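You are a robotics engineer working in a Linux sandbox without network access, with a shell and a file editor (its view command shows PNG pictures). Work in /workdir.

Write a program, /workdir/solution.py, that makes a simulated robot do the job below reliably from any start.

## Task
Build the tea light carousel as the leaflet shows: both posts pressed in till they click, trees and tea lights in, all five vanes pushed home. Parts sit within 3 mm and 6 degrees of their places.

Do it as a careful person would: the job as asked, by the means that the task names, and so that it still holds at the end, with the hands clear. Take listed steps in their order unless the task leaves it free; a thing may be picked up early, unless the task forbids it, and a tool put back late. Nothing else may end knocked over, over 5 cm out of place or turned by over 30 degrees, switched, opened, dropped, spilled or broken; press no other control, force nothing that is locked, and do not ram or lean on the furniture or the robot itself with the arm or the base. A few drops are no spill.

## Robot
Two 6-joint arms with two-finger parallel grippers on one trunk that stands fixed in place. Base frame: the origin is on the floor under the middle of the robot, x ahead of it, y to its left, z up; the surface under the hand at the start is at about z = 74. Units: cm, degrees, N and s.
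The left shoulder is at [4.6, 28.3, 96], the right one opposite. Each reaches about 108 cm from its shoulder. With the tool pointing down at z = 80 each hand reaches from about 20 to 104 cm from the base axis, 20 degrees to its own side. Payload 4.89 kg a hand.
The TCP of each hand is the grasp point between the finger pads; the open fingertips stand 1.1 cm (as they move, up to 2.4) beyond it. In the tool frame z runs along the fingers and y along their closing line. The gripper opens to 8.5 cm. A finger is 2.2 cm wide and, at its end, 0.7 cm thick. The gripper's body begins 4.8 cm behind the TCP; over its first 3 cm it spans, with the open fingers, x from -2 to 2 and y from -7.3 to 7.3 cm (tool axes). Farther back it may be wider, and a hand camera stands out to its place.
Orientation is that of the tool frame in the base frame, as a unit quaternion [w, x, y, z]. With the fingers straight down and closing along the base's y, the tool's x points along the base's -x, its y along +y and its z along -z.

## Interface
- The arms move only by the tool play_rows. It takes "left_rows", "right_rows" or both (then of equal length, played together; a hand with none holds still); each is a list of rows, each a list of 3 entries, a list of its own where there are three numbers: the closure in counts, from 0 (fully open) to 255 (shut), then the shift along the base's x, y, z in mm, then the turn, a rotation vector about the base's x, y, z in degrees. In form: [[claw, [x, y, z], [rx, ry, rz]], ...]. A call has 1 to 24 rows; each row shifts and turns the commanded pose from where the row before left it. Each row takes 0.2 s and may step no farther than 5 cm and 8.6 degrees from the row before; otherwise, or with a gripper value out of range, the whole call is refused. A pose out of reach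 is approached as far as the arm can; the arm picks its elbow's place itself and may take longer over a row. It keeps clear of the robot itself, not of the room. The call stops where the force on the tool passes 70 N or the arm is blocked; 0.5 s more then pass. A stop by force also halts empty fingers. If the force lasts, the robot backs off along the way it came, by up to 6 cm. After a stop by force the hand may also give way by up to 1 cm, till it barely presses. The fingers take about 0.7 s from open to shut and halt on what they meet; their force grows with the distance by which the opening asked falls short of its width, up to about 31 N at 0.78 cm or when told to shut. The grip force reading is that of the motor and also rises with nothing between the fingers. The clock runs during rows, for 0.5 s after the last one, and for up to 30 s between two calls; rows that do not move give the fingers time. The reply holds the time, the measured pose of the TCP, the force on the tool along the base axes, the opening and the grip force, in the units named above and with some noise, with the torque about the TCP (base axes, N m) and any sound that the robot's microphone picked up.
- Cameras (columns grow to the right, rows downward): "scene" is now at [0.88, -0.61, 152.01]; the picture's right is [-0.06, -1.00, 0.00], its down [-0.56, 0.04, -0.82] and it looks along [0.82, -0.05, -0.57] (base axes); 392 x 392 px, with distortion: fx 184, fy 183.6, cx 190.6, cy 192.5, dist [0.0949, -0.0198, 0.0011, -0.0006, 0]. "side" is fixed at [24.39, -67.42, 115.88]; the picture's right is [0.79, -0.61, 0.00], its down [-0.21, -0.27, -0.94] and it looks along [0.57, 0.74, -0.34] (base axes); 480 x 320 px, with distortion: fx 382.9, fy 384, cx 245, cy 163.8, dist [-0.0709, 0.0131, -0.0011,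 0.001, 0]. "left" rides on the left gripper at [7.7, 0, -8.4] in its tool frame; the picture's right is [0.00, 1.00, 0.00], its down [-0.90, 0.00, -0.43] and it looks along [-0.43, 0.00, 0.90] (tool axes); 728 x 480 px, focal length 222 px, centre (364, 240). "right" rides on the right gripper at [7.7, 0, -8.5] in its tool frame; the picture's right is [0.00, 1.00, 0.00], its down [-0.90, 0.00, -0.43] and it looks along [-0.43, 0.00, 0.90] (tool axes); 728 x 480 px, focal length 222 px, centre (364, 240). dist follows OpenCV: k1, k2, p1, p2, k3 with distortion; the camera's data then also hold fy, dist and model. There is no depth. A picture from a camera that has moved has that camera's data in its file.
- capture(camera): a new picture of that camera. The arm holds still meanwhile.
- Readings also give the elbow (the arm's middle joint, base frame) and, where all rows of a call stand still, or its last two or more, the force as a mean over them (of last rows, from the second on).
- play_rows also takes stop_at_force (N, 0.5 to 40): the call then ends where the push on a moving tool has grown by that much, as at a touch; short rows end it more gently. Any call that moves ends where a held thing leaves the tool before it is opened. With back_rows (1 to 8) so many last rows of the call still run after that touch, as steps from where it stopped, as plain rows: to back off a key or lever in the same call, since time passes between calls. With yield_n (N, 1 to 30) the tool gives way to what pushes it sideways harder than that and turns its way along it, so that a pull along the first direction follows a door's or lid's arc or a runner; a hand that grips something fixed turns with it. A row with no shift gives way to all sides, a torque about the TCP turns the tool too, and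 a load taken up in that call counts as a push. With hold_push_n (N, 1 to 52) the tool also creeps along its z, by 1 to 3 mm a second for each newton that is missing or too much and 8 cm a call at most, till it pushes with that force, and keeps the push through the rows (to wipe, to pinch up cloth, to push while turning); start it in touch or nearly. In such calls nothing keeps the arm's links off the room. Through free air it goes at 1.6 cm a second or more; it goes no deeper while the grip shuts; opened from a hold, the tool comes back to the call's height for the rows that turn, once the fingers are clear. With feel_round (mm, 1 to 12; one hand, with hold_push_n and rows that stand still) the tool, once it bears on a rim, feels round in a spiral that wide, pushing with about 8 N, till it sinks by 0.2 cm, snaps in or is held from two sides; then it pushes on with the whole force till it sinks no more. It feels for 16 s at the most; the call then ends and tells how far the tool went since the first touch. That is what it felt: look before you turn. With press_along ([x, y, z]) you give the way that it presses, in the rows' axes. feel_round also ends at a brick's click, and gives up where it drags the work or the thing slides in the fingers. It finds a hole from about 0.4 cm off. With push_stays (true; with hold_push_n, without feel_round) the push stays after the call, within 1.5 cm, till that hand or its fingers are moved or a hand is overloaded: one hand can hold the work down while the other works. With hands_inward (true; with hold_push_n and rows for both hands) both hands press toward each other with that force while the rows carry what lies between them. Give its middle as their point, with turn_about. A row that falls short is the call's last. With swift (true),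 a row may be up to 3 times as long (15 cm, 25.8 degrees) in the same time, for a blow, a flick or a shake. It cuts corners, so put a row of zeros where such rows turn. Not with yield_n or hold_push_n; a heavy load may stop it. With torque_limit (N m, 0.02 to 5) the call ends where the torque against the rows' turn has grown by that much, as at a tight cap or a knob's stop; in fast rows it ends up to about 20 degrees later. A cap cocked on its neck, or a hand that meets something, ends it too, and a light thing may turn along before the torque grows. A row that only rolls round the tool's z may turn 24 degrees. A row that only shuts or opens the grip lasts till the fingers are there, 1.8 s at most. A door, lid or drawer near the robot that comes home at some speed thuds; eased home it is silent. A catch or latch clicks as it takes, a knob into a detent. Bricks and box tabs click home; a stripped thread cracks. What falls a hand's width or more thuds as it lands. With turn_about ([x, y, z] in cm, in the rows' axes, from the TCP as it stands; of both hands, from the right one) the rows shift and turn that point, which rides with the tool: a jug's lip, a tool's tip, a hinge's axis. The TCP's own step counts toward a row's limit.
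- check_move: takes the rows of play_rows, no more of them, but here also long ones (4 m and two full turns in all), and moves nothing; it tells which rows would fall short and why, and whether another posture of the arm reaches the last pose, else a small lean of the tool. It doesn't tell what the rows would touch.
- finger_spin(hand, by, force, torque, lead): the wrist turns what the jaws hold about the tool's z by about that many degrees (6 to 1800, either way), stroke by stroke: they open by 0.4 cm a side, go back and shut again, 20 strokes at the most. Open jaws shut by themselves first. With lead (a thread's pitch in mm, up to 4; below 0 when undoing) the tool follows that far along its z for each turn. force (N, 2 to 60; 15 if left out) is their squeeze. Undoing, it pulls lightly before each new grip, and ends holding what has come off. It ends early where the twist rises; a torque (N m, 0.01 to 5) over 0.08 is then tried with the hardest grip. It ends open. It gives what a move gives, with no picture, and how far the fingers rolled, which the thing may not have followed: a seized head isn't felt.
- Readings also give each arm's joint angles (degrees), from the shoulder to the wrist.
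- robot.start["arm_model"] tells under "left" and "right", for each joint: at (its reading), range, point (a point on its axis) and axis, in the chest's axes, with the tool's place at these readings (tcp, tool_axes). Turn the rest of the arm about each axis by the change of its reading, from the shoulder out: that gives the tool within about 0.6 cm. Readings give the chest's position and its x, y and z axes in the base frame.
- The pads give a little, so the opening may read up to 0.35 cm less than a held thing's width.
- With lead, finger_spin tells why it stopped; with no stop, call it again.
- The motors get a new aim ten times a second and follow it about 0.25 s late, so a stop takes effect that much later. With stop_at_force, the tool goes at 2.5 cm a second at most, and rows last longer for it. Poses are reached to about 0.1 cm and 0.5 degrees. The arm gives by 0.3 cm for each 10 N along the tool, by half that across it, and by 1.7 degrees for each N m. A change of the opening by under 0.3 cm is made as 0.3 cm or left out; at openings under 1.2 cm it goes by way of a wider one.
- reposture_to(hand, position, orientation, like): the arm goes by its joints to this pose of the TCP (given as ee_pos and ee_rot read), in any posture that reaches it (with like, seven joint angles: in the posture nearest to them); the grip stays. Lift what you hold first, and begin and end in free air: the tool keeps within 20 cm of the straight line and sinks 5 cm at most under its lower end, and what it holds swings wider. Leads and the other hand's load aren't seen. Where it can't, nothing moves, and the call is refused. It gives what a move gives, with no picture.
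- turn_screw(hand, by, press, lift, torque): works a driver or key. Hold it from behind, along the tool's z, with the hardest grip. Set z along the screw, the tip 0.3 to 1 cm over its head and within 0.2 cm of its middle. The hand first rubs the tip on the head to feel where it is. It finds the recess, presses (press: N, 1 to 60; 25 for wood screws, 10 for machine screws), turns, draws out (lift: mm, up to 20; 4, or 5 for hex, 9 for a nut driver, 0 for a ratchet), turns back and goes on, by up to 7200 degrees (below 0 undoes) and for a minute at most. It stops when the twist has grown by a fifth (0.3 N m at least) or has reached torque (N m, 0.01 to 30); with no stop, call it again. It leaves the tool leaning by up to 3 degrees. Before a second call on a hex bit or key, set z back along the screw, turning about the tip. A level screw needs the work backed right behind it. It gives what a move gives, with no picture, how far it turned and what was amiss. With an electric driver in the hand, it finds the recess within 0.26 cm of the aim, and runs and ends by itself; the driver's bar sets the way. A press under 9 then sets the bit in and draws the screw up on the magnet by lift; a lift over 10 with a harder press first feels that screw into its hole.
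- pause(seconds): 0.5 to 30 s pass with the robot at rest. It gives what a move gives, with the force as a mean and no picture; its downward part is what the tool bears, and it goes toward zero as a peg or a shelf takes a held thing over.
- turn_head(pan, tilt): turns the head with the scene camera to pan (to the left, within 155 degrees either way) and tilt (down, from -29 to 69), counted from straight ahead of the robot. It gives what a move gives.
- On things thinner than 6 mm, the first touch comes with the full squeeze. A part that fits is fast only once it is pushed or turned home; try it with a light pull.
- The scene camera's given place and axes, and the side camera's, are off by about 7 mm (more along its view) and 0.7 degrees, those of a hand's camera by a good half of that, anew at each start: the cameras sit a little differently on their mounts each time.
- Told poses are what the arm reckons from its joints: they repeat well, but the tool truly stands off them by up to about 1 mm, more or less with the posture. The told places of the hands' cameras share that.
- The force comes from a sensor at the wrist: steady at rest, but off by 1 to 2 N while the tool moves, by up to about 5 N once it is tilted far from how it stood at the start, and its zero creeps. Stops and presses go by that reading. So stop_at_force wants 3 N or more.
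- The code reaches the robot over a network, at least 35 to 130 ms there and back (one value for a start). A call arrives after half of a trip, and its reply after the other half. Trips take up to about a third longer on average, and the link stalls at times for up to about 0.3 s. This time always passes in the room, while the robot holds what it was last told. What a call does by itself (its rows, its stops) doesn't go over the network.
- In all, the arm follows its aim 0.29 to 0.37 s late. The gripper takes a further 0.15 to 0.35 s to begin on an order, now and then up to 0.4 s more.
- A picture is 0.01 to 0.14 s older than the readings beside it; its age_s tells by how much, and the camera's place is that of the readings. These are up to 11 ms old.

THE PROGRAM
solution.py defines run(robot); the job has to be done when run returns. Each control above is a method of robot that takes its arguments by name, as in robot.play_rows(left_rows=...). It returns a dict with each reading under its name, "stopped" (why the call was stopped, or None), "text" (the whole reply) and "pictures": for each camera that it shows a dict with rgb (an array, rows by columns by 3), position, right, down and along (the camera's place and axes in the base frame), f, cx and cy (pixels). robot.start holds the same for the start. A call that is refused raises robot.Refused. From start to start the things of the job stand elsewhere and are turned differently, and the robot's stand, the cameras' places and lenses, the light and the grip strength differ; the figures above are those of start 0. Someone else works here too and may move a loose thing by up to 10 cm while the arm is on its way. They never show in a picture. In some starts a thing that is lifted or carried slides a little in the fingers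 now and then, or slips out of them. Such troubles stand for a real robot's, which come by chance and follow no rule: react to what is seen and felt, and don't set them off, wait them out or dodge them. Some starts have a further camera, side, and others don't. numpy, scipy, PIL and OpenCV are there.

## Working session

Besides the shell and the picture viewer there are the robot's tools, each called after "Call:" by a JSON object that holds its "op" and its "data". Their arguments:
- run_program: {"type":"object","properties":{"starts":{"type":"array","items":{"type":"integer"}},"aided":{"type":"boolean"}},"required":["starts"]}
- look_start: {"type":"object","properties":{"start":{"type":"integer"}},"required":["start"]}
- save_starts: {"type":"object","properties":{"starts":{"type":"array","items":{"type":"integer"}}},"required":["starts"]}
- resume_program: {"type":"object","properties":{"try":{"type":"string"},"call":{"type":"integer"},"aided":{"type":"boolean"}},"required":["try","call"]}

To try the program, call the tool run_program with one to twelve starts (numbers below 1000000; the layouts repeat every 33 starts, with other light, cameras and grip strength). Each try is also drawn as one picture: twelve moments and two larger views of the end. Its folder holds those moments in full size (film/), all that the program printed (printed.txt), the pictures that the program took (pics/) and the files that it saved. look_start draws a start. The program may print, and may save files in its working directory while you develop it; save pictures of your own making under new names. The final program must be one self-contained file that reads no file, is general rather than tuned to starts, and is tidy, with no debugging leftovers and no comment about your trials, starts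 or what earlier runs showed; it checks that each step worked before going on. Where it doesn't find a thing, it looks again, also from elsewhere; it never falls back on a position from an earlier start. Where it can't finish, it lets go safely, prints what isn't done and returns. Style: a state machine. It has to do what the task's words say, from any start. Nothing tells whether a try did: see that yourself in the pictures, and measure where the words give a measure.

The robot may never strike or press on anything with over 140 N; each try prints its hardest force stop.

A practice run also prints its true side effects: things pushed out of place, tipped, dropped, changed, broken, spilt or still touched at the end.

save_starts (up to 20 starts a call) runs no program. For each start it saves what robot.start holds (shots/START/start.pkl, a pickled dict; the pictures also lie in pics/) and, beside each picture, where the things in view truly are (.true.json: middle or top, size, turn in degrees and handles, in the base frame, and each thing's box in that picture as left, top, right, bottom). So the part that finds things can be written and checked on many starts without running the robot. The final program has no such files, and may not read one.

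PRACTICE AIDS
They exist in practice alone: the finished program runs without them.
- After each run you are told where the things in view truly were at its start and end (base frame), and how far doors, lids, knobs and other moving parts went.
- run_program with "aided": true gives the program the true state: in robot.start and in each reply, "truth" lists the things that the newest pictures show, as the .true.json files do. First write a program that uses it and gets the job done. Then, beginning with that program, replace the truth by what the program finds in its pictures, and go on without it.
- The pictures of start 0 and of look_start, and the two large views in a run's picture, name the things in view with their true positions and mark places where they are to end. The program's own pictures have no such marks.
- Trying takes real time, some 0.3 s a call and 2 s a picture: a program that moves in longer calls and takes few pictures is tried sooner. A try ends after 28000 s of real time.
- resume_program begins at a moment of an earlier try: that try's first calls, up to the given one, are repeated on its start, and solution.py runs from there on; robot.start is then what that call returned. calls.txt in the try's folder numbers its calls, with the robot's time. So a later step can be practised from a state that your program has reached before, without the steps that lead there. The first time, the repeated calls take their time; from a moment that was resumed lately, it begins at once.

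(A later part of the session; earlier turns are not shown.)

```bash
cd /workdir/src && cat g_plan.py e_room.py
```

```text
# --------------------------------------------------------------------------- grasps and seats

SLACK = 1.1                # how much wider than the part the fingers open
APPROACH = 4.0             # the last stretch to a part, along the fingers
HOVER = 1.0                # how far before its seat a part is lined up
SIDE_PLAY = {"light": 0.2, "hub": 0.4, "vane": 0.3}


def from_above(pitch, low):
    """A grip on an upright part with the pads' lowest corner at height low, just before the axis."""
    before = np.interp(pitch, [0, 20, 45], [PAD_HALF, 0.4, 0.3])
    return from_aside(pitch, low, 2 * PAD_HALF * np.cos(np.radians(pitch)) - before, abs(pitch - 25) / 40)


def from_aside(pitch, low, beyond, cost):
    """A grip with the pads' lowest corner at height low and their other corner that far beyond the axis."""
    c, s = np.cos(np.radians(pitch)), np.sin(np.radians(pitch))
    return pitch, (beyond - PAD_HALF * c, 0, low + PAD_HALF * s), cost


def by_edges(pitch, depth, cost):
    """A grip on a vane's straight edges with the pads' lowest corner that far below its middle plane."""
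    return pitch, (5.9, 0, PAD_HALF * abs(np.sin(np.radians(pitch))) - depth), cost


class Hold:
    """The grips that suit a kind of part, as tool poses (grip, side, 4, 4) in its frame.

    A grip is given as the tool's pitch, the place of the fingertips and a cost.
    """

    def __init__(self, kind, width, sides, grips):
        self.width, self.spins = width, np.array([yawed(360 / sides * side) for side in range(sides)])
        balls = gripper_balls(width + SLACK)
        poses, costs = [], []
        for pitch, tip, cost in grips:
            for roll in (0, 180):
                R = tool_turn(0, pitch, roll)
                pose = frame(R, np.array(tip) - fingertip(width) * R[:, 2])
                if np.min(SHAPES[kind].distance(carry(pose, balls[:, :3])) - balls[:, 3]) > 0.2:
                    poses.append(pose)
                    costs.append(cost + roll / 180 * (5.0 if kind == "vane" else 0.7))
        self.poses, self.costs = self.spins @ np.array(poses)[:, None], np.array(costs)[:, None]


HOLDS = {kind: Hold(kind, *rest) for kind, *rest in [
    ("turntable", 2.15, 30, [from_above(pitch, DISC + 0.25) for pitch in (0, 15, 30, 45)]),
    ("tree", 2.2, 30, [from_above(pitch, TREE_PEG + 0.18) for pitch in (0, 15, 30, 45)]
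     + [from_aside(pitch, low, beyond, 1.5 + 6 * (0.95 - beyond))
        for pitch, low in ((54, 0.42), (60, 0.46), (66, 0.5)) for beyond in (0.71, 0.79, 0.87, 0.95)]
     + [from_aside(pitch, 0.1, beyond, 3 * (0.75 - beyond)) for pitch in (75, 87, 99, 111) for beyond in (0.45, 0.75)]),
    ("light", 3.8, 30, [from_above(pitch, 0.6) for pitch in (0, 15, 30, 45)]),
    ("post", 1.4, 30, [from_aside(pitch, low, beyond, abs(pitch - 45) / 30 + 1.5 * (1.5 - beyond))
                       for pitch in (30, 45, 60, 75, 90) for low in (6.5, 9.0) for beyond in (1.5, 0.65)]),
    ("bridge", 2.6, 2, [from_above(pitch, 0.15) for pitch in (0, 10, 20, 30, 40)]),
    ("spindle", 1.0, 30, [from_aside(pitch, 11.2, beyond, abs(pitch - 55) / 30 + 1.5 * (1.4 - beyond))
                          for pitch in (30, 42, 55, 68, 85) for beyond in (1.4, 0.44)]),
    ("hub", 5.2, 30, [from_above(pitch, 0.3) for pitch in (0, 15, 30, 45)]),
    ("vane", 3.6, 1, [by_edges(pitch, 0.55 + abs(pitch) / 150, abs(pitch - 6) / 12) for pitch in (-12, 0, 6, 12, 18, 24)]
     + [by_edges(0, 0.3, 2.0), by_edges(0, 0.12, 4.0)])]}


def kept_off(kind, grasps):
    """By how much the fingertips, landing on the turntable, keep a tree from going all the way in."""
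    tips = grasps[..., 2, 3] + fingertip(HOLDS[kind].width) * grasps[..., 2, 2] - PAD_HALF * np.abs(grasps[..., 2, 0])
    return np.maximum(TREE_PEG - tips, 0) * (kind == "tree")


def backed(tool, by):
    """Tool poses drawn back along the fingers."""
    return tool @ frame(None, (0, 0, -by))


def strain(arm, tools, width, skip, give=0.0):
    """How tight the worst of a series (step, ..., 4, 4) of tool poses is in reach and room; infinite where it fails."""
    cost = np.full(tools.shape[1:-2], np.inf)
    within = arm.kinematics.solve(tools)[1].min(0) > 0.3 - give
    if within.any():
        _, reach, gaps = arm.judge(tools[:, within], width, skip)
        tight = 3 * np.exp(-reach / 2) + np.exp(-gaps / 0.4).sum(0)
        cost[within] = np.where(gaps.min(0) > -0.05 - give, tight, np.inf).max(0)
    return cost


def delivery_strain(arm, part, grasps, seat, give=0.0):
    """The strain of taking a part to its seat with these grasps, letting go and drawing back."""
    width, short = HOLDS[part.kind].width, kept_off(part.kind, grasps) * (seat.depth > 0)
    grasps = shifted(grasps, (short + 0.1 * (short > 0))[..., None] * UP)
    tools = np.array([stop @ grasps for stop in seat.stops()])
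    leaving = np.array([backed(tools[-1], by) for by in (0, APPROACH / 2, APPROACH)])
    cost = np.maximum(strain(arm, tools, width, [part], give), strain(arm, leaving, width + SLACK, [part], give))
    return np.where(short < 0.4 + give / 2, cost, np.inf)


class Plan:
    """The best grasp by which an arm can take a part to a seat or, without one, just hold it."""

    def __init__(self, arm, part, seat=None):
        self.arm, self.part, self.seat, self.cost = arm, part, seat, np.inf
        hold = HOLDS[part.kind]
        ends = [part.pose] + [part.pose @ END_FOR_END] * (part.kind == "spindle" and part.tilt > 45)
        takings = [hold.costs + strain(arm, np.array([backed(pose @ hold.poses, by) for by in (0, APPROACH / 2, APPROACH)]),
                                       hold.width + SLACK, [part]) for pose in ends]
        if np.isinf(takings).all():
            return
        delivery = delivery_strain(arm, part, hold.poses, seat) if seat else np.zeros(hold.poses.shape[:2])
        last_roll = arm.kinematics.solve((seat.goal if seat else part.pose) @ hold.poses)[0][..., 5]
        for pose, taking in zip(ends, takings):
            first_roll = arm.kinematics.solve(pose @ hold.poses)[0][..., 5]
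            for spin in range(0, len(hold.spins), len(hold.spins) // seat.symmetry) if seat else [0]:
                costs = taking + np.roll(delivery, -spin, 1) + np.abs(first_roll - np.roll(last_roll, -spin, 1)) / 200
                if costs.min() < self.cost:
                    self.cost, self.pose = costs.min(), pose
                    self.grasp = hold.poses[np.unravel_index(costs.argmin(), costs.shape)]


def cheapest(plans):
    """The best of some plans, or None if none of them works."""
    best = min(plans, key=lambda plan: plan.cost, default=None)
    return best if best and np.isfinite(best.cost) else None


class Push:
    """The best pose from which an arm's shut fingertips, starting at a spot, can push a part the given way."""

    TURNS = np.array([tool_turn(yaw, pitch, roll) for pitch in (0, 10, 20, 30) for yaw in range(-90, 91, 30) for roll in (0, -80, 80, 160)])

    def __init__(self, arm, seat, spot, way):
        self.arm, self.seat = arm, seat
        tools = np.array([frame(R, spot - fingertip(0) * R[:, 2]) for R in self.TURNS])
        slant = np.abs(np.arccos(self.TURNS[:, :, 2] @ unit(way)) - np.arccos(-UP @ unit(way)))
        costs = strain(arm, np.array([shifted(tools, by) for by in (0, way, APPROACH * UP)]), 0.0, [seat.part]) + 6 * slant + self.TURNS[:, 2, 2] + 1
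        costs += np.abs(arm.kinematics.solve(tools)[0][:, 5] - arm.kinematics.solve(arm.aim)[0][5]) / 200
        self.cost, self.tool = costs.min(), tools[costs.argmin()]


class Seat:
    """The place of one part in the frame of the part that bears it, and how deep it goes in there.

    A part in a tight seat is fitted to the pictures as one with its bearer.
    """

    def __init__(self, kind, bearer, place, depth, symmetry=30, tight=False):
        self.kind, self.bearer, self.place, self.depth = kind, bearer, place, depth
        self.symmetry, self.tight = symmetry, tight
        self.part, self.home = None, False
        self.borne = []
        if bearer:
            bearer.borne.append(self)

    @property
    def goal(self):
        return self.bearer.part.pose @ self.place

    @property
    def rest(self):
        """The pose of the part once it is let go."""
        return self.goal @ VANE_SAG if self.kind == "vane" else self.goal

    @property
    def way_out(self):
        return self.goal[:3, 0 if self.kind == "vane" else 2]

    @property
    def bearing(self):
        """The heading at which the seat lies from its bearer's axis."""
        return heading((self.goal - self.bearer.part.pose)[:3, 3])

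    def drawn(self, by):
        return shifted(self.goal, by * self.way_out)

    def stops(self):
        return [self.drawn(by) for by in (self.depth + HOVER + 1.5, self.depth, 0)]

    def load(self):
        """The part in this seat with all that it bears."""
        return [self.part] + [part for seat in self.borne if seat.part for part in seat.load()]

    def body(self):
        return [self.part] + [seat.part for seat in self.borne if seat.part and seat.tight]

    def move(self, pose):
        change = pose @ inverse(self.part.pose)
        for part in self.load():
            part.pose = change @ part.pose

    def misfit(self, pose):
        """By how many cm and degrees a part at this pose is off the seat."""
        middle = Thing(self.kind, pose).centre
        off = carry(pose, middle) - carry(self.rest, middle)
        along = off @ self.way_out
        across = np.linalg.norm(off - along * self.way_out) - SIDE_PLAY.get(self.kind, 0.1)
        return max(abs(along), across), angle_between(pose[:3, 2], self.rest[:3, 2])


class RestingPlace:
    """A free spot on the mat where a part can be put down, to be taken up again in a better way."""

    depth, way_out, bearer, part = 0.0, UP, None, None

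    def __init__(self, part, spot, yaw):
        lying = part.kind in ("post", "spindle") or (part.kind == "tree" and part.tilt > 45)
        R = turn([0, 0, yaw]) @ turn([0, LYING_TILT[part.kind] if lying else 0, 0])
        balls = part.shape.balls
        height = 0.75 if part.kind == "vane" else -np.min(balls[:, :3] @ R[2] - balls[:, 3])
        self.goal = frame(R, spot - R @ part.centre * [1, 1, 0] + height * UP)
        self.kind, self.symmetry = part.kind, len(HOLDS[part.kind].spins)

    def drawn(self, by):
        return shifted(self.goal, by * UP)

    def stops(self):
        return [self.drawn(by) for by in (HOVER + 1.5, 0.1)]


def resting_places(room, part):
    """Resting places for a part at a few roomy spots, nearest the robot's middle first."""
    grid = lattice(*(np.arange(3 - half, half - 2.9, 2.0) for half in MAT_HALF), [0.0])
    spots = carry(room.board.pose, grid)
    room_round = np.min([room.clutter_distance(spots + 0.5 * UP)]
                        + [other.clearance(spots + 0.5 * UP, cap=20.0) for other in room.others(part)], 0)
    spare = room_round - np.linalg.norm(part.half)
    score = np.where(spare > 0.8, np.minimum(spare, 5.0) - np.linalg.norm(spots[:, :2], axis=1) / 10, -np.inf)
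    for _ in range(5):
        if np.isfinite(score.max()):
            spot = spots[score.argmax()]
            score[np.linalg.norm(spots - spot, axis=1) < 7] = -np.inf
            flat = part.kind == "vane"
            for yaw in (180, 150, 210, 120, 240) if part.kind in LYING_TILT else (0,) if flat else (90,):
                yield RestingPlace(part, spot, yaw)


def leaflet():
    """The seats in the leaflet's order, from the base up."""
    base = Seat("base", None, None, 0)
    turntable = Seat("turntable", base, yawed(90, BEARING_TOP * UP), PIN, symmetry=2)
    trees = [Seat("tree", turntable, frame(None, (x, 0, DISC - TREE_PEG)), TREE_PEG, tight=True) for x in (-TREE_SPAN, TREE_SPAN)]
    lights = [Seat("light", base, frame(None, (x, 0, 0)), CUP_RIM) for x in (-CUP_SPAN, CUP_SPAN)]
    posts = [Seat("post", base, frame(None, (0, y, -POST_PEG)), POST_PEG, tight=True) for y in (-POST_SPAN, POST_SPAN)]
    bridge_height = POST_SHOULDER - POST_PEG
    bridge = Seat("bridge", base, yawed(90, bridge_height * UP), POST_PEG, symmetry=2, tight=True)
    spindle = Seat("spindle", base, frame(None, SPINDLE_FOOT * UP), bridge_height + BRIDGE_THICKNESS - SPINDLE_FOOT)
    hub = Seat("hub", spindle, frame(None, (SPINDLE_LENGTH - HUB_BORE) * UP), HUB_BORE)
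    vanes = [Seat("vane", hub, slot_frame(i) @ frame(None, (-SLOT_DEPTH, 0, 0)), SLOT_DEPTH, symmetry=1, tight=True) for i in range(5)]
    return [base, turntable, *trees, *lights, *posts, bridge, spindle, hub, *vanes]


# --------------------------------------------------------------------------- the room

TABLE_HEIGHT = 74.0
SIDE_ROOM = 68.0           # the arms stay within this distance of the board's middle, sideways
FAR = 4.0                  # gaps wider than this are all alike


def disc(radius):
    size = 2 * round(radius / Votes.STEP) + 1
    return cv2.getStructuringElement(cv2.MORPH_ELLIPSE, (size, size))


def tidied(mask, close, clear):
    """The mask with its gaps filled and its specks removed, up to the given radii."""
    mask = cv2.morphologyEx(mask.astype(np.uint8), cv2.MORPH_CLOSE, disc(close))
    return cv2.morphologyEx(mask, cv2.MORPH_OPEN, disc(clear)) > 0


class Room:
    """Where the table, the board, the kit's parts and the clutter round them are."""

    def __init__(self):
        self.table, self.table_edge = TABLE_HEIGHT, 0.0
        self.board = None
        self.parts = []
        self.clutter, self.clutter_corner = np.full((1, 1, 1), np.inf), np.zeros(3)

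    @property
    def mat(self):
        return self.table + MAT_RISE

    def others(self, *parts):
        return [part for part in self.parts if part not in parts]

    def find_board(self, views):
        """Looks for a blue rectangle of the mat's size; tells whether there is one."""
        votes = Votes(views, (35, -90, self.mat), (125, 90, self.mat + 0.1), within=80.0)
        labels, count = ndimage.label(tidied(votes.level(self.mat)[BLUE] > 0.45, 1.2, 0.8))
        for label in range(1, count + 1):
            corners = cv2.boxPoints(cv2.minAreaRect(np.argwhere(labels == label).astype(np.float32))) * Votes.STEP
            short, long = sorted((corners[1] - corners[0], corners[2] - corners[1]), key=np.linalg.norm)
            if np.all(np.abs(np.linalg.norm([short, long], axis=1) - 2 * MAT_HALF) < 4.0):
                self.board = Thing("board", yawed(wrap(heading(long) - 90, 180), votes.low + [*corners.mean(0), 0]))
                return True
        return False

    def votes_round_board(self, views, height, within):
        middle = self.board.pose[:3, 3]
        return Votes(views, middle - [28, 58, MAT_RISE], middle + [32, 58, height], within)

    def map_clutter(self, views):
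        """Notes the table's near edge, the racks on the board and the bulky things beside it."""
        votes = self.votes_round_board(views, 3.0, 75.0)
        shape = votes.seen.shape
        ground = votes.places(np.arange(votes.seen.size).reshape(shape)[..., 0])
        local = carry(inverse(self.board.pose), ground)[..., :2]
        on_board = np.all(np.abs(local) < MAT_HALF + BOARD_RIM, -1)
        before = (np.abs(local[..., 1]) < MAT_HALF[1]) & (local[..., 0] < 0) & ~on_board
        bare = votes.level(self.table)[DULL] > 0.6
        rows = np.flatnonzero(before.sum(1) > 50)
        rows = rows[(bare & before).sum(1)[rows] > 0.45 * before.sum(1)[rows]]
        self.table_edge = min(ground[rows, 0, 0].min(initial=np.inf), ground[on_board, 0].min()) - 0.5
        racks = tidied(votes.level(self.mat + RACK_RISE - 0.3)[BROWN] > 0.45, 1.2, 0.8) & on_board
        plain = np.maximum(*(votes.level(z)[[BLUE, DULL]].sum(0) for z in (self.table + 0.4, self.table + 2.4)))
        beside = ~on_board & (ground[..., 0] > self.table_edge + 8) & (votes.seen[..., 2] >= 3)
        heaps = tidied((plain < 0.25) & beside, 1.2, 2.8)
        heaps = ndimage.distance_transform_edt(ndimage.binary_fill_holes(heaps)) * Votes.STEP
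        tops = np.where(heaps > 0, self.table + 2 + 2.5 * heaps, np.where(racks, self.mat + RACK_RISE, 0))
        solid = votes.low[2] + Votes.STEP * np.arange(80) < tops[..., None]
        self.clutter = ndimage.distance_transform_edt(~solid, Votes.STEP).astype(np.float32) - Votes.STEP / 2
        self.clutter_corner = votes.low

    def clutter_distance(self, points):
        cells = np.moveaxis((points - self.clutter_corner) / Votes.STEP, -1, 0)
        return ndimage.map_coordinates(self.clutter, cells, order=1, mode="constant", cval=99.0)

    def gaps(self, points, radii, skip=()):
        """How far sets of balls with centres (..., n, 3) stay from each obstacle, as an array (obstacle, ...)."""
        ahead, above = self.table_edge - points[..., 0], points[..., 2] - self.table
        table = np.hypot(np.maximum(ahead, 0), np.maximum(above, 0)) + np.minimum(np.maximum(ahead, above), 0)
        gaps = [table - radii, self.clutter_distance(points) - radii]
        if self.board:
            gaps.append(SIDE_ROOM - np.abs(points[..., 1] - self.board.pose[1, 3]) - radii)
            gaps += [thing.clearance(points, radii, FAR) for thing in [self.board] + self.others(*skip)]
        return np.minimum([gap.min(-1) for gap in gaps], FAR)

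    def could_hold(self, part):
        """Whether a part can really be where it seems to be: at rest, and not in the place of something else."""
        balls = part.shape.balls
        centres = carry(part.pose, balls[:, :3])
        bottom = np.min(centres[:, 2] - balls[:, 3]) - self.table
        local = carry(inverse(self.board.pose), centres)
        on_rim = (np.abs(np.max(np.abs(local[:, :2]) - MAT_HALF, 1) - BOARD_RIM / 2) < 1.0) & (local[:, 2] < 0.9)
        if not -1.0 < bottom < 5.5 or part.middle[0] < self.table_edge - 1 or on_rim.mean() > 0.8:
            return False
        if self.clutter_distance(part.middle[None])[0] < -0.15:
            return False
        return not any(np.mean(other.clearance(centres, balls[:, 3]) < -0.55) > 0.25
                       or np.linalg.norm(other.middle - part.middle) < 1.2 for other in self.parts)

    def identify(self, kind, count, votes, views):
        """Adds up to count parts of a kind, those that both colours and edges speak for, and gives them."""
        found, doubtful = [], []

        def accept(part):
            if len(found) < count and self.could_hold(part):
                found.append(part)
                self.parts.append(part)

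        for pose in votes.search(kind):
            if len(found) == count or len(doubtful) > 14:
                break
            if self.could_hold(Thing(kind, pose)):
                near = sorted(views, key=lambda view: np.linalg.norm(view.pose[:3, 3] - pose[:3, 3]))[:4]
                pose, support = settle(kind, pose, near, self.parts)
                if support > CERTAIN:
                    accept(Thing(kind, pose))
                else:
                    doubtful.append((support, Thing(kind, pose)))
        for support, part in sorted(doubtful, key=lambda candidate: -candidate[0]):
            if support > RECOGNISED:
                accept(part)
        return found
```

```bash
cd /workdir/src && cat c_view.py d_find.py; cat z_debug.py mk.sh lg.sh
```

```text
# --------------------------------------------------------------------------- pictures and fitting

MOUNT = frame(turn([0, -25.5, 0]) @ turn([0, 0, 90]), (7.68, -0.01, -8.39))
MAT_COLOUR = np.log([90.0, 120.0, 165.0])


def log_colours(rgb):
    return np.log(cv2.GaussianBlur(rgb.astype(np.float32), (0, 0), 0.7) + 6)


def bluish(logs):
    return (logs[..., 2] - logs[..., 0] > 0.3) & (logs[..., 2] - logs[..., 1] > 0.08)


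class Eye:
    """What is known about one hand's camera: its pose in the tool frame and its colour cast."""

    def __init__(self):
        self.mount = MOUNT.copy()
        self.cast = np.zeros(3)

    def balance(self, views):
        """Takes the colour cast from the blue mat."""
        logs = np.concatenate([log_colours(view.rgb)[::3, ::3] for view in views])
        mat = logs[bluish(logs) & (logs[..., 2] > 4.3)]
        if len(mat) > 500:
            self.cast = np.median(mat, 0) - MAT_COLOUR


class View:
    """One picture of a hand camera."""

    def __init__(self, picture, eye, width):
        axes = np.column_stack([picture[axis] for axis in ("right", "down", "along")])
        camera = frame(Rotation.from_matrix(axes).as_matrix(), picture["position"])
        self.eye, self.tool, self.width = eye, camera @ inverse(MOUNT), width
        self.f, self.centre = picture["f"], np.array([picture["cx"], picture["cy"]]) - 0.5
        self.rgb = picture["rgb"].astype(np.float32)

    @cached_property
    def paints(self):
        """Each pixel's colour class."""
        red, green, blue = np.moveaxis(log_colours(self.rgb) - self.eye.cast, -1, 0)
        a, b = red - green, blue - green
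        rules = {BLUE: (b - a > 0.36) & (b > 0.14),
                 GREEN: (a < -0.17) & (b < -0.04),
                 RED: (a > 0.22) & (b > -0.35 * a),
                 YELLOW: (b < -0.3) & (b < -0.12 - 2.3 * a),
                 BROWN: (a > 0.11 - 0.5 * b) & (a > 0.13),
                 WOOD: (b - a < -0.055) & (green > 4.1),
                 WHITE: green > 4.9}
        paints = np.select(list(rules.values()), list(rules), DULL).astype(np.uint8)
        rows, columns = np.mgrid[0:paints.shape[0]:4, 0:paints.shape[1]:4] + 1.5
        far = self.pose[:3, 3] + 30 * self.rays(np.column_stack([columns.ravel(), rows.ravel()]))
        hidden = ~self.shows(far).reshape(rows.shape)
        paints[np.kron(hidden, np.ones((4, 4), bool))[:paints.shape[0], :paints.shape[1]]] = UNSEEN
        return paints

    @property
    def pose(self):
        return self.tool @ self.eye.mount

    def project(self, points):
        local = carry(inverse(self.pose), points)
        return self.centre + self.f * local[..., :2] / np.maximum(local[..., 2:], 1e-3)

    def rays(self, pixels):
        flat = (np.asarray(pixels, float) - self.centre) / self.f
        return unit(np.concatenate([flat, np.ones_like(flat[..., :1])], -1) @ self.pose[:3, :3].T)

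    def at_height(self, pixels, z):
        rays, origin = self.rays(pixels), self.pose[:3, 3]
        return origin + rays * ((z - origin[2]) / np.minimum(rays[..., 2:], -1e-3))

    def frames(self, pixels, border=3):
        size = np.array(self.rgb.shape[1::-1])
        return np.all((pixels >= border) & (pixels < size - border), -1)

    def shows(self, points):
        """Which points lie in the picture and are not behind the fingers."""
        hidden = behind_gripper(self.eye.mount[:3, 3], carry(inverse(self.tool), points), self.width)
        return self.frames(self.project(points)) & ~hidden

    def colours(self, pixels):
        pixels = pixels.astype(np.float32)
        return cv2.remap(self.rgb, pixels[..., 0], pixels[..., 1], cv2.INTER_CUBIC, borderMode=cv2.BORDER_REPLICATE)


class Match:
    """The picture's edges that lie across the edges of a posed shape."""

    def __init__(self, shape, pose, view, span, others=()):
        self.view = view
        points, tangents, outward, kinds = shape.seen_from(carry(inverse(pose), view.pose[:3, 3]))
        world = carry(pose, points)
        pixels = view.project(world)
        along = view.project(carry(pose, points + 0.01 * tangents)) - pixels
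        keep = view.shows(world) & (np.linalg.norm(along, axis=1) > 0.02)
        for other in others:
            keep[keep] = ~other.hides(view.pose[:3, 3], world[keep])
        self.points, self.kinds, pixels, along = points[keep], kinds[keep], pixels[keep], unit(along[keep])
        self.count = len(pixels)
        if not self.count:
            return
        across = along[:, ::-1] * [1, -1]
        out = view.project(carry(pose, self.points + 0.01 * outward[keep])) - pixels
        self.across = across * np.where(np.sum(across * out, 1) < 0, -1, 1)[:, None]
        self.pixels = pixels
        offsets = np.arange(-round(2 * span) - 5, round(2 * span) + 6) * 0.5
        line = pixels[:, None] + offsets[None, :, None] * self.across[:, None]
        profile = np.maximum(sum(view.colours(line + s * along[:, None]) for s in (-0.8, 0.0, 0.8)) / 3, 0)
        slope = np.linalg.norm(ndimage.gaussian_filter1d(profile, 1.0, axis=1, order=1), axis=2)
        before, here, after = slope[:, 4:-6], slope[:, 5:-5], slope[:, 6:-4]
        peak = (here > before) & (here >= after)
        self.offsets = offsets[5:-5] + 0.25 * (before - after) / np.minimum(before - 2 * here + after, -1e-6) * peak
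        inner, outer = (profile[:, :-10] + profile[:, 2:-8]) / 2, (profile[:, 8:-2] + profile[:, 10:]) / 2
        light_in, light_out = inner.sum(2) + 40, outer.sum(2) + 40
        tint = np.linalg.norm((inner + 13) / light_in[..., None] - (outer + 13) / light_out[..., None], axis=2)
        step = np.log(light_out / light_in)
        kind = self.kinds[:, None]
        strength = np.where(kind == HOLE, 1.6 * np.maximum(-step, 0) + 2 * tint * (step < 0),
                            6 * tint + np.where(kind == CREASE, 1.2, 0.5) * np.abs(step))
        sharp = np.clip(here / (0.1 * np.linalg.norm(outer - inner, axis=2) + 1), 0, 1) ** 2
        self.strength = peak * sharp * np.tanh(strength) ** 2 * view.frames(line[:, 5:-5], 1)

    def residuals(self, pose, sigma):
        """For each sample: how far its likeliest edge lies, the weight of that, and the sample in camera axes."""
        world = carry(pose, self.points)
        gaps = self.offsets - np.sum((self.view.project(world) - self.pixels) * self.across, 1)[:, None]
        likely = self.strength * np.exp(-0.5 * (gaps / sigma) ** 2)
        best = likely.argmax(1)[:, None]
        weight = np.take_along_axis(likely, best, 1)[:, 0]
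        local = carry(inverse(self.view.pose), world)
        slope = np.column_stack([self.across, -np.sum(self.across * local[:, :2], 1) / local[:, 2]])
        return np.take_along_axis(gaps, best, 1)[:, 0], weight / (weight + 0.08), local, slope * self.view.f / local[:, 2:]


class Thing:
    """A shape at a pose."""

    def __init__(self, kind, pose):
        self.kind, self.pose, self.shape = kind, pose, SHAPES[kind]
        low = (self.shape.blocks[:, :3] - self.shape.blocks[:, 3:6] - self.shape.blocks[:, 6:] * [1, 1, 0]).min(0)
        high = (self.shape.blocks[:, :3] + self.shape.blocks[:, 3:6] + self.shape.blocks[:, 6:] * [1, 1, 0]).max(0)
        self.centre, self.half = (low + high) / 2, (high - low) / 2

    @property
    def middle(self):
        return carry(self.pose, self.centre)

    @property
    def tilt(self):
        return angle_between(self.pose[:3, 2], UP)

    def clearance(self, points, radii=0.0, cap=4.0):
        """Distance of balls from this thing, up to cap."""
        local = carry(inverse(self.pose), points)
        radii = np.broadcast_to(radii, local.shape[:-1])
        near = (np.abs(local - self.centre) - self.half).max(-1) < cap + radii
        gaps = np.full(near.shape, cap)
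        gaps[near] = np.minimum(self.shape.distance(local[near]) - radii[near], cap)
        return gaps

    def hides(self, eye, points):
        """Which points this thing hides from eye."""
        sight = unit(eye - points)
        radius = np.linalg.norm(self.half)
        depth = np.sum((self.middle - points) * sight, 1)
        hidden = (np.linalg.norm(self.middle - points - depth[:, None] * sight, axis=1) < radius) & (depth > -radius)
        steps = np.maximum(depth[hidden, None] + np.arange(-radius, radius, 0.2), 0.15)
        rays = points[hidden, None] + steps[..., None] * sight[hidden, None]
        hidden[hidden] = (self.clearance(rays, cap=0.2) < 0.02).any(1)
        return hidden


class Group:
    """Things that are fitted as one shape; their poses are given in the group's frame."""

    def __init__(self, members):
        self.members = members

    def seen_from(self, eye):
        found = []
        for thing in self.members:
            points, tangents, outward, kinds = thing.shape.seen_from(carry(inverse(thing.pose), eye))
            points, R = carry(thing.pose, points), thing.pose[:3, :3]
            keep = np.ones(len(points), bool)
            for other in self.members:
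                if other is not thing:
                    keep[keep] = ~other.hides(eye, points[keep])
            found.append((points[keep], tangents[keep] @ R.T, outward[keep] @ R.T, kinds[keep]))
        return [np.concatenate(column) for column in zip(*found)]


FINE = (2.0, 1.3, 0.9, 0.7)
WIDE = (6.0, 4.0, 3.0) + FINE
PIXEL_NOISE = 1.5


def nudged(pose, step):
    """The pose shifted by step[:3] and turned about its origin by step[3:]."""
    return frame(turn(step[3:6]) @ pose[:3, :3], pose[:3, 3] + step[:3])


def leeway(shift, tilt, spin=None, axes=None):
    """How far a pose may be off, in cm and degrees along the given axes, as an information matrix."""
    sigmas = np.concatenate([np.broadcast_to(shift, 3), np.broadcast_to(tilt, 2), [np.max(tilt) if spin is None else spin]])
    both = np.kron(np.eye(2), np.eye(3) if axes is None else axes[:3, :3])
    return both @ np.diag(sigmas ** -2.0) @ both.T


def equations(match, pose, sigma):
    """Weighted pixel gaps, and their slopes by the pose and by the camera's mount."""
    gaps, weights, local, slope = match.residuals(pose, sigma)
    root = np.sqrt(weights) / max(PIXEL_NOISE, sigma)
    world = slope @ match.view.pose[:3, :3].T
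    by_pose = np.hstack([world, np.radians(np.cross(match.points @ pose[:3, :3].T, world))])
    by_mount = -np.hstack([slope, np.radians(np.cross(local, slope))])
    return gaps * root, by_pose * root[:, None], by_mount * root[:, None]


def fit(shape, guess, views, prior, sigmas=FINE, others=()):
    """The pose near guess at which the shape's edges best meet those in the views, and the share that does."""
    pose = guess
    for sigma in sigmas:
        matches = [m for m in (Match(shape, pose, view, 2.5 * sigma + 1, others) for view in views) if m.count]
        if not matches:
            return pose, 0.0
        for _ in range(3):
            off = np.concatenate([guess[:3, 3] - pose[:3, 3], turn_of(guess[:3, :3] @ pose[:3, :3].T)])
            normal, pull = prior.copy(), prior @ off
            for match in matches:
                gaps, slopes, _ = equations(match, pose, sigma)
                normal += slopes.T @ slopes
                pull += slopes.T @ gaps
            pose = nudged(pose, np.linalg.solve(normal, pull))
    weights = np.concatenate([match.residuals(pose, 0.7)[1] for match in matches])
    return pose, float(weights.sum() / max(len(weights), 25))


def fit_mount(eye, things, views):
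    """Finds the camera's mount, together with the poses of level things, from views with different turns."""
    first, guesses = eye.mount.copy(), [thing.pose for thing in things]
    size = 6 * (len(things) + 1)
    for sigma in (7.0, 5.0, 4.0, 3.0, 2.0, 1.5, 1.0, 0.8):
        matches = [(i, Match(thing.shape, thing.pose, view, 2.5 * sigma + 1)) for i, thing in enumerate(things) for view in views]
        for _ in range(3):
            normal, pull = np.zeros((size, size)), np.zeros(size)
            back = inverse(eye.mount) @ first
            offs = [np.concatenate([back[:3, 3], turn_of(back[:3, :3])])]
            offs += [np.concatenate([g[:3, 3] - t.pose[:3, 3], turn_of(g[:3, :3] @ t.pose[:3, :3].T)]) for g, t in zip(guesses, things)]
            for k, off in enumerate(offs):
                prior = leeway(1.0, 0.03, 3.0) if k else leeway(0.6, 0.6)
                normal[6 * k:6 * k + 6, 6 * k:6 * k + 6] = prior
                pull[6 * k:6 * k + 6] = prior @ off
            for i, match in matches:
                if match.count:
                    gaps, by_pose, by_mount = equations(match, things[i].pose, sigma)
                    slopes = np.zeros((len(gaps), size))
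                    slopes[:, :6], slopes[:, 6 * i + 6:6 * i + 12] = by_mount, by_pose
                    normal += slopes.T @ slopes
                    pull += slopes.T @ gaps
            step = np.linalg.solve(normal, pull).reshape(-1, 6)
            eye.mount = eye.mount @ frame(turn(step[0, 3:]), step[0, :3])
            for thing, change in zip(things, step[1:]):
                thing.pose = nudged(thing.pose, change)
    return min(np.mean(match.residuals(things[0].pose, 0.7)[1]) if match.count else 0.0 for i, match in matches if i == 0)



# --------------------------------------------------------------------------- finding things

def circle(radius, z, count, at=(0.0, 0.0)):
    phi = np.linspace(0, 2 * np.pi, count, endpoint=False)
    return [(at[0] + radius * np.cos(a), at[1] + radius * np.sin(a), z) for a in phi]


def lattice(xs, ys, zs):
    return [(x, y, z) for x in xs for y in ys for z in zs]


def leanings(tilts, step):
    """Turns that lean an upright thing by each tilt toward all sides, about step degrees apart."""
    return [turn([0, 0, yaw]) @ turn([0, tilt, 0]) for tilt in tilts
            for yaw in np.linspace(0, 360, max(1, round(360 / step * np.sin(np.radians(tilt)))), endpoint=False)]


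def attitudes(yaws, pitches, rolls):
    return [turn([0, 0, yaw]) @ turn([0, pitch, 0]) @ turn([roll, 0, 0]) for yaw in yaws for pitch in pitches for roll in rolls]


class Pattern:
    """How a part shows in colour: groups of points on it and beside it, and the ways in which it may lie."""

    def __init__(self, anchor, turns, on, beside):
        self.anchor, self.turns, self.key = np.array(anchor, float), np.array(turns), on[0][0]
        groups = [(c, p, 1 / len(on)) for c, p in on] + [(c, p, -0.8 / len(beside)) for c, p in beside]
        self.points = np.vstack([points for _, points, _ in groups])
        self.colours = np.concatenate([[colour] * len(points) for colour, points, _ in groups])
        self.weights = np.concatenate([[share / len(points)] * len(points) for _, points, share in groups])
        self.coloured = self.points[self.weights > 0]


PATTERNS = {
    "base": Pattern((0, 0, 0.6), attitudes(range(0, 180, 4), [0], [0]),
                    [(YELLOW, circle(0.5, 0.6, 4) + circle(1.5, 0.2, 8, (CUP_SPAN, 0)) + circle(1.5, 0.2, 8, (-CUP_SPAN, 0))),
                     (WOOD, circle(3.0, 0, 8) + circle(2.8, 0, 8, (0, 5.5)) + circle(2.8, 0, 8, (0, -5.5)))],
                    [(WOOD, circle(10.0, 0, 20)), (YELLOW, circle(2.7, 0.2, 8, (CUP_SPAN, 0)) + circle(2.7, 0.2, 8, (-CUP_SPAN, 0)))]),
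    "turntable": Pattern((2.0, 0, 0.6), attitudes(range(0, 360, 90), [-12, 0, 12], [-12, 0, 12]),
                         [(WHITE, circle(2.0, 0.6, 6) + circle(3.7, 0.6, 14))],
                         [(WHITE, circle(4.8, 0.6, 16) + circle(0.6, 2.0, 4))]),
    "tree": Pattern((0, 0, 2.0), leanings([0, 20, 40, 60, 80, 98], 12),
                    [(GREEN, circle(0.7, 1.1, 6) + circle(0.4, 2.2, 4) + lattice([0], [0], [1.0, 3.0, 3.6, 4.2]))],
                    [(GREEN, circle(1.6, 1.2, 6) + circle(1.3, 2.9, 6) + circle(0.9, 4.3, 6) + circle(0.7, 0.1, 6))]),
    "light": Pattern((0, 0, 1.5), leanings([0, 14, 28], 14),
                     [(YELLOW, circle(0.7, 1.5, 4) + circle(1.4, 1.5, 10))], [(YELLOW, circle(2.3, 1.5, 12))]),
    "post": Pattern((0, 0, 6.7), leanings([0, 6, 14, 25, 40, 55, 65, 73, 81, 89], 7),
                    [(RED, lattice([0], [0], np.linspace(1.6, 11.8, 12)))],
                    [(RED, [p for z in (3, 6.7, 10.4) for p in circle(1.3, z, 4)] + lattice([0], [0], [0.2, 0.7, 12.7, 13.2]))]),
    "spindle": Pattern((0, 0, 7.5), leanings([0, 5, 11, 20, 35, 50, 62, 70, 77, 84, 90], 6),
                       [(WOOD, lattice([0], [0], np.linspace(0.6, 14.6, 12)))],
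                       [(WOOD, [p for z in (2.5, 7.5, 12.5) for p in circle(1.1, z, 4)] + lattice([0], [0], [-0.9, -0.5, 15.5, 15.9]))]),
    "bridge": Pattern((3.6, 0, 0.7), attitudes(range(0, 180, 5), [-14, -7, 0, 7, 14], [-22, 0, 22]),
                      [(WOOD, lattice([-8.2, -5.5, -3.5, -1.5, 1.5, 3.5, 5.5, 8.2], [-0.85, 0.85], [0.7]))],
                      [(WOOD, lattice([-7, -3.5, 0, 3.5, 7], [-1.9, 1.9], [0.9]) + lattice([-9.3, 9.3], [-0.8, 0, 0.8], [0.9]))]),
    "hub": Pattern((0, 0, 1.7), leanings([0, 14, 28], 14),
                   [(WOOD, circle(1.0, 1.7, 4) + circle(2.1, 1.7, 10))],
                   [(WOOD, circle(3.2, 1.8, 14) + circle(2.1, 3.0, 6))]),
    "vane": Pattern((7.4, 0, 0), attitudes(range(0, 360, 10), [-30, -15, 0, 15, 30], [-30, 0, 30]),
                    [(RED, lattice([7.0, 7.8], [-1.3, 0, 1.3], [0])),
                     (WOOD, lattice([4.5, 6.0], [-1.3, 1.3], [0]) + lattice([2.2], [-0.8, 0.8], [0]) + [(0.6, 0, 0)])],
                    [(RED, lattice([6.0, 8.8], [-1.2, 1.2], [0]) + lattice([7.4], [-2.4, 2.4], [0])),
                     (WOOD, lattice([3.0, 5.5], [-2.3, 2.3], [0]) + lattice([0.6], [-1.2, 1.2], [0]))]),
}


class Votes:
    """For each cell of a box of space: the share of the views within some distance that see each colour there."""

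    STEP = 0.4

    def __init__(self, views, low, high, within):
        self.low = np.asarray(low, float)
        x, y, z = np.ix_(*(np.arange(a, b, self.STEP, dtype=np.float32) for a, b in zip(low, high)))
        counts = np.zeros((UNSEEN, x.size, y.size, z.size), np.uint8)
        for view in views:
            u, v, w = ((row[0] * x + row[3]) + row[1] * y + row[2] * z for row in inverse(view.pose)[:3].astype(np.float32))
            near = (u * u + v * v + w * w < within ** 2) & (w > 1)
            scale = np.float32(view.f) / np.maximum(w, 1)
            u, v = (scale * a + np.float32(c) for a, c in zip((u, v), view.centre))
            paints = cv2.remap(view.paints, u.reshape(x.size, -1), v.reshape(x.size, -1), cv2.INTER_NEAREST, borderValue=UNSEEN)
            paints = np.where(near, paints.reshape(w.shape), UNSEEN)
            for colour in range(UNSEEN):
                counts[colour] += paints == colour
        self.seen = counts.sum(0, dtype=np.uint8)
        self.shares = counts / np.maximum(self.seen, 2).astype(np.float32)

    def places(self, cells):
        return self.low + self.STEP * np.stack(np.unravel_index(cells, self.seen.shape), -1)

    def level(self, z):
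        """The shares of the layer of cells at height z."""
        return self.shares[..., int(round((z - self.low[2]) / self.STEP))]

    def search(self, kind):
        """Yields poses for the places that match the kind's pattern, the best first."""
        pattern, shares = PATTERNS[kind], self.shares.ravel()
        strides = np.array(self.seen.strides) // self.seen.itemsize
        cells = np.flatnonzero(self.shares[pattern.key] > 0.55)
        best, which = np.zeros(len(cells)), np.zeros(len(cells), int)
        gate = np.flatnonzero(pattern.weights > 0)[[0, -1]]
        for index, R in enumerate(pattern.turns):
            offsets = np.round((pattern.points - pattern.anchor) @ R.T / self.STEP).astype(int) @ strides
            offsets += pattern.colours * self.seen.size
            hopeful = np.flatnonzero(shares.take(cells[:, None] + offsets[gate], mode="clip").sum(1) > 0.7)
            scores = shares.take(cells[hopeful, None] + offsets, mode="clip") @ pattern.weights
            better = scores > best[hopeful]
            best[hopeful[better]], which[hopeful[better]] = scores[better], index
        turns = pattern.turns[which]
        origins = self.places(cells) - turns @ pattern.anchor
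        middles = origins + turns @ pattern.coloured.mean(0)
        while best.max(initial=0) > 0.25:
            i = best.argmax()
            yield frame(turns[i], origins[i])
            best[np.linalg.norm(middles - middles[i], axis=1) < 1.9] = 0


LYING_TILT = {"tree": 99.0, "post": 90.0, "spindle": 90.0}
SLID = [frame(None, z * UP) for z in (0, -1, 1, -2, 2)]
LOOKALIKES = {"turntable": [yawed(spin) for spin in range(0, 180, 20)], "hub": [yawed(spin) for spin in range(0, 72, 12)],
              "post": SLID + [frame(turn([180, 0, 0]), POST_LENGTH * UP)], "spindle": SLID}
RECOGNISED, CERTAIN = 0.45, 0.62


def likely_poses(kind, pose):
    """The pose itself, and those that the part's colours can be mistaken for."""
    middle, axis = PATTERNS[kind].coloured.mean(0), pose[:3, 2]
    tilt = angle_between(axis, UP)
    axes = [UP] if tilt > 4 else []
    if kind in LYING_TILT and tilt > 15:
        axes += [turn([0, 0, heading(axis) + side]) @ turn([0, LYING_TILT[kind], 0]) @ UP for side in (0, -25, 25, 180)]
    turns = [swing(axis, other) @ pose[:3, :3] for other in axes]
    return [pose] + [frame(R, carry(pose, middle) - R @ middle) for R in turns]


def best_fit(shape, guesses, views, prior, sigmas, others):
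    return max((fit(shape, guess, views, prior, sigmas, others) for guess in guesses), key=lambda result: result[1])


def settle(kind, rough, views, others):
    """Fits a roughly known part to the views; gives its pose and the share of its edges that are seen there."""
    pose, support = best_fit(SHAPES[kind], likely_poses(kind, rough), views, leeway(0.7, 12.0), WIDE, others)
    if kind in LOOKALIKES and support > 0.3:
        guesses = [pose @ change for change in LOOKALIKES[kind]]
        return best_fit(SHAPES[kind], guesses, views, leeway((0.1, 0.1, 0.5), 2.0, 10.0, pose), WIDE[2:], others)
    return pose, support


# ---- development wrapper
import pickle, time, os, traceback
np.set_printoptions(suppress=True, linewidth=200, precision=2)
RESUME = None
STOP = 5
LOG = open('log.txt', 'w'); DBG = dict(n=0, truth=[], views=[], fits=[], t0=time.time(), sim=0)
def note(*a): print(*a, file=LOG, flush=True)
class Spy:
    def __init__(s, r): s.r = r; s.Refused = r.Refused; s.start = r.start
    def play_rows(s, **k):
        o = s.r.play_rows(**k); DBG['n'] += 1; DBG['sim'] = o['time']; h = 'left' if 'left_rows' in k else 'right'
        ex = [l for l in o['text'].split('\n') if not l.startswith(('time', 'left', 'right', 'chest', 'head'))]
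        if o['stopped'] or ex or DBG.get('v'): note('    #%d' % DBG['n'], h[0], len(k[h + '_rows']), o[h + '_ee_pos'], o.get(h + '_mean force', o[h + '_force']), 'w', o[h + '_width'], (o['stopped'] or '')[:60], ' | '.join(ex)[:100] if not o['stopped'] else '')
        return o
    def capture(s, **k):
        o = s.r.capture(**k); DBG['n'] += 1; DBG['truth'] = o.get('truth') or []; return o
_pic = Arm.picture
def _picture(s):
    v = _pic(s); v.n = DBG['n']; v.hand = s.hand; cv2.imwrite('v%03d.png' % v.n, v.rgb[:, :, ::-1].astype(np.uint8)); return v
Arm.picture = _picture
_play = Arm.play
def _p(s, poses, still=0, touch=None):
    poses = list(poses); q0 = s.kinematics.solve(s.aim)[0]; r = _play(s, poses, still, touch)
    if poses and r and not touch and DBG['state'] not in ('PRESS',):
        d, a = apart(poses[-1], s.pose)
        if d > 0.3 or a > 1.5:
            q, m = s.kinematics.solve(np.array(poses)); note('    #%d OFF %.2f %.1f' % (DBG['n'], d, a), len(poses), 'from', q0.round(), 'want', poses[-1][:3, 3], q[-1].round(), 'm%.1f' % m.min(), 'got', s.pose[:3, 3], s.kinematics.solve(s.pose)[0].round(), s.reading[s.hand + '_joint angles'], [l for l in s.reading['text'].split('\n') if 'allow' in l or 'short' in l])
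    return r
Arm.play = _p
def true_of(kind, p):
    c = [t for t in DBG['truth'] if kind in t['name'].split()[-1]]
    if not c: return ''
    t = min(c, key=lambda t: np.linalg.norm(p - t['centre'])); return 'true %s t%s y%s' % (np.array(t['centre']), t.get('tilt'), t.get('yaw'))
def plain(sh): return [(m.kind, m.pose.copy()) for m in sh.members] if isinstance(sh, Group) else [(next(k for k in SHAPES if SHAPES[k] is sh), np.eye(4))]
_fit = fit; _settle = settle; _best = best_fit; depth = [0]
def rec(tag, sh, guess, views, others, res, prior=None):
    if depth[0] or not views: return
    m = plain(sh); th = Thing(m[0][0], res[0] @ m[0][1]); g = Thing(m[0][0], guess @ m[0][1])
    DBG['fits'].append(dict(tag=tag, state=DBG['state'], members=m, guess=guess, prior=prior, pose=res[0], support=res[1], others=[(o.kind, o.pose.copy()) for o in others], views=[(v.n, v.hand, v.tool, v.eye.mount.copy(), v.width, v.f, v.centre, v.eye.cast) for v in views], truth=DBG['truth']))
    note('   f%d %s %s%s v%s s%.2f %s t%.1f y%.0f d%s r%.1f' % (len(DBG['fits']) - 1, tag, th.kind, '+%d' % (len(m) - 1) if len(m) > 1 else '', [v.n for v in views], res[1], th.middle, th.tilt, heading(th.pose[:3, 0]), th.middle - g.middle, apart(th.pose, g.pose)[1]), true_of(th.kind, th.middle))
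def nested(f, *a):
    depth[0] += 1
    try: return f(*a)
    finally: depth[0] -= 1
def fit(sh, guess, views, prior, sigmas=FINE, others=()):
    r = nested(_fit, sh, guess, views, prior, sigmas, others); rec('fit', sh, guess, views, others, r, prior); return r
def best_fit(sh, guesses, views, prior, sigmas, others):
    r = nested(_best, sh, guesses, views, prior, sigmas, others); rec('best', sh, min(guesses, key=lambda g: apart(g, r[0])[1]), views, others, r, prior); return r
def settle(kind, rough, views, others):
    r = nested(_settle, kind, rough, views, others)
    if DBG['state'] != 'IDENTIFY' or r[1] > 0.4: rec('settle', SHAPES[kind], rough, views, others, r)
    return r
def snapshot(j):
    P = j.room.parts; r = j.room
    return dict(room=(r.table, r.table_edge, r.board.pose, r.clutter_corner), parts=[(p.kind, p.pose.copy()) for p in P], seats=[(P.index(s.part) if s.part in P else None, s.home) for s in j.seats], arms=[(a.eye.mount, a.eye.cast, a.claw, a.aim) for a in j.arms], arm=j.arms.index(j.arm))
def restore(j, folder, call):
    D = pickle.load(open('/workdir/runs/%s/dbg.pkl' % folder, 'rb')); d = D['snaps'][call]; r = j.room
    r.table, r.table_edge, b, r.clutter_corner = d['room']; r.board = Thing('board', b); r.clutter = D['clutter'].astype(np.float32); r.parts = [Thing(k, frame(Rotation.from_matrix(T[:3, :3]).as_matrix(), T[:3, 3])) for k, T in d['parts']]
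    for s, (i, h) in zip(j.seats, d['seats']): s.part = None if i is None else r.parts[i]; s.home = h
    for a, x in zip(j.arms, d['arms']): a.eye.mount, a.eye.cast, a.claw, a.aim = x
    j.arm = j.arms[d['arm']]; j.calibrated = True; DBG['n'] = call
def run(robot):
    spy = Spy(robot); state = State.FIND_BOARD; snaps = {}
    resumed = robot.start.get('time', 9) > 1
    if resumed:
        spy.start = dict(pickle.load(open('/workdir/runs/%s/dbg.pkl' % RESUME[0], 'rb'))['start'], **robot.start); spy.start.update({k: v for k, v in robot.pause(seconds=0.5).items()})
    j = Job(spy)
    if resumed: restore(j, *RESUME); DBG['n'] += 1; state = State.CHOOSE
    try:
        while state is not State.DONE:
            DBG['state'] = state.name; DBG['v'] = state.name in ('INSERT', 'PRESS', 'TURN_HUB', 'PRESS_ON_TOP', 'PUSH_HOME')
            if state is State.CHOOSE: snaps[DBG['n']] = snapshot(j)
            note('#%d %s sim%.0f real%.0f' % (DBG['n'], state.name, DBG['sim'], time.time() - DBG['t0']))
            n = j.setbacks; last = state; state = j.step(state)
            if j.setbacks > n: note('  !!! SETBACK in', last.name, j.setbacks)
            if last is State.CHOOSE and j.plan: note('   plan', j.arm.hand, j.part.kind, j.part.middle, '->', j.seat.goal[:3, 3], 'cost %.1f pitch %.0f' % (j.plan.cost, angle_between(j.plan.grasp[:3, 2], -UP)))
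            if last is State.ALIGN and state is State.INSERT: note('   target', j.tool_at(j.seat.depth)[:3, 3], 'way', j.seat.way_out)
            if last is State.INSERT and state is State.ALIGN: note('  !!! MISS', j.part.kind); print('miss', j.part.kind, end='; ')
            if j.setbacks > STOP or time.time() - DBG['t0'] > 7000: print('too long'); break
    except Exception:
        print(traceback.format_exc()[-700:]); note(traceback.format_exc())
    print('calls %d sim %.0f real %.0f' % (DBG['n'], DBG['sim'], time.time() - DBG['t0']))
    pickle.dump(dict(snaps=snaps, fits=DBG['fits'], clutter=j.room.clutter.astype(np.float16), start={k: v for k, v in spy.start.items() if k != 'pictures'}), open('dbg.pkl', 'wb'))
cd /workdir/src; cat {a_head,b_shapes,c_view,d_find,e_room,f_arm,g_plan,h_job}.py > ../solution.py
if [ "$1" != final ]; then cat z_debug.py >> ../solution.py; [ -n "$1" ] && sed -i "s/^RESUME = None/RESUME = ('$1', $2)/" ../solution.py; fi
python3 -m py_compile ../solution.py && wc -l ../solution.py
# lg.sh RUN START FROM TO [pattern to drop]
awk -v a=$3 -v b=$4 '/^#/{n=substr($1,2)+0} n>=a&&n<=b' /workdir/runs/$(printf %03d $1)_start$2/log.txt | grep -v -E "${5:-^$}" | sed -e 's/ true / T/' -e 's/  */ /g' -e 's/\[ /[/g' -e 's/ sim[0-9]* real[0-9]*//' -e 's/stopped in row \([0-9]*\).*/STOP\1/' | awk '/^#/{printf "%s ", $0; next}{print}' | cut -c1-${6:-170}
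```

```bash
cd /workdir/src && sed -i 's/> 7000/> 4200/' z_debug.py && bash lg.sh 36 22 0 9999 | grep -E '!!!|plan' | cut -c1-110 | head -60; cat ../runs/036_start22/printed.txt | head -20
```

```text
#62 CHOOSE  plan left turntable [74.45 19.04 76.72] -> [83.96 -0.03 77.67] cost 0.3 pitch 30
#89 CHOOSE  plan left tree [78.32 34.45 77.42] -> [84.04 -2.82 77.9 ] cost 1.0 pitch 30
#116 CHOOSE  plan left tree [75.55 26.71 77.41] -> [83.84 2.97 77.82] cost 1.0 pitch 30
#142 CHOOSE  plan left light [67.17 -22.49 75.83] -> [90.82 0.09 76.81] cost 1.3 pitch 30
 !!! SETBACK in FIND 1
#179 CHOOSE  plan left light [67.04 -10.86 75.89] -> [90.88 0. 76.72] cost 1.1 pitch 30
#207 CHOOSE  plan right light [70.06 -16.54 75.94] -> [77.01 0.05 76.78] cost 1.1 pitch 30
#234 CHOOSE  plan left post [90.44 19.08 81.62] -> [83.98 -7.27 75.63] cost 0.0 pitch 45
#267 CHOOSE  plan left post [90.43 33.05 81.62] -> [83.95 7.27 75.54] cost 0.0 pitch 45
#299 CHOOSE  plan right bridge [63.28 15.12 75.22] -> [83.93 0.09 87.79] cost 0.9 pitch 30
#326 CHOOSE  plan left spindle [90.43 26.04 82.24] -> [84. -0.15 78.7 ] cost 0.1 pitch 55
 !!! MISS spindle
 !!! MISS spindle
 !!! MISS spindle
 !!! MISS spindle
 !!! MISS spindle
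 !!! MISS spindle
 !!! MISS spindle
 !!! MISS spindle
 !!! SETBACK in INSERT 1
FIND: the light is not where it was
miss spindle; miss spindle; miss spindle; miss spindle; miss spindle; miss spindle; miss spindle; miss spindle; INSERT: the spindle does not go in
not fitted: spindle, hub, vane, vane, vane, vane, vane
calls 397 sim 839 real 1046
```

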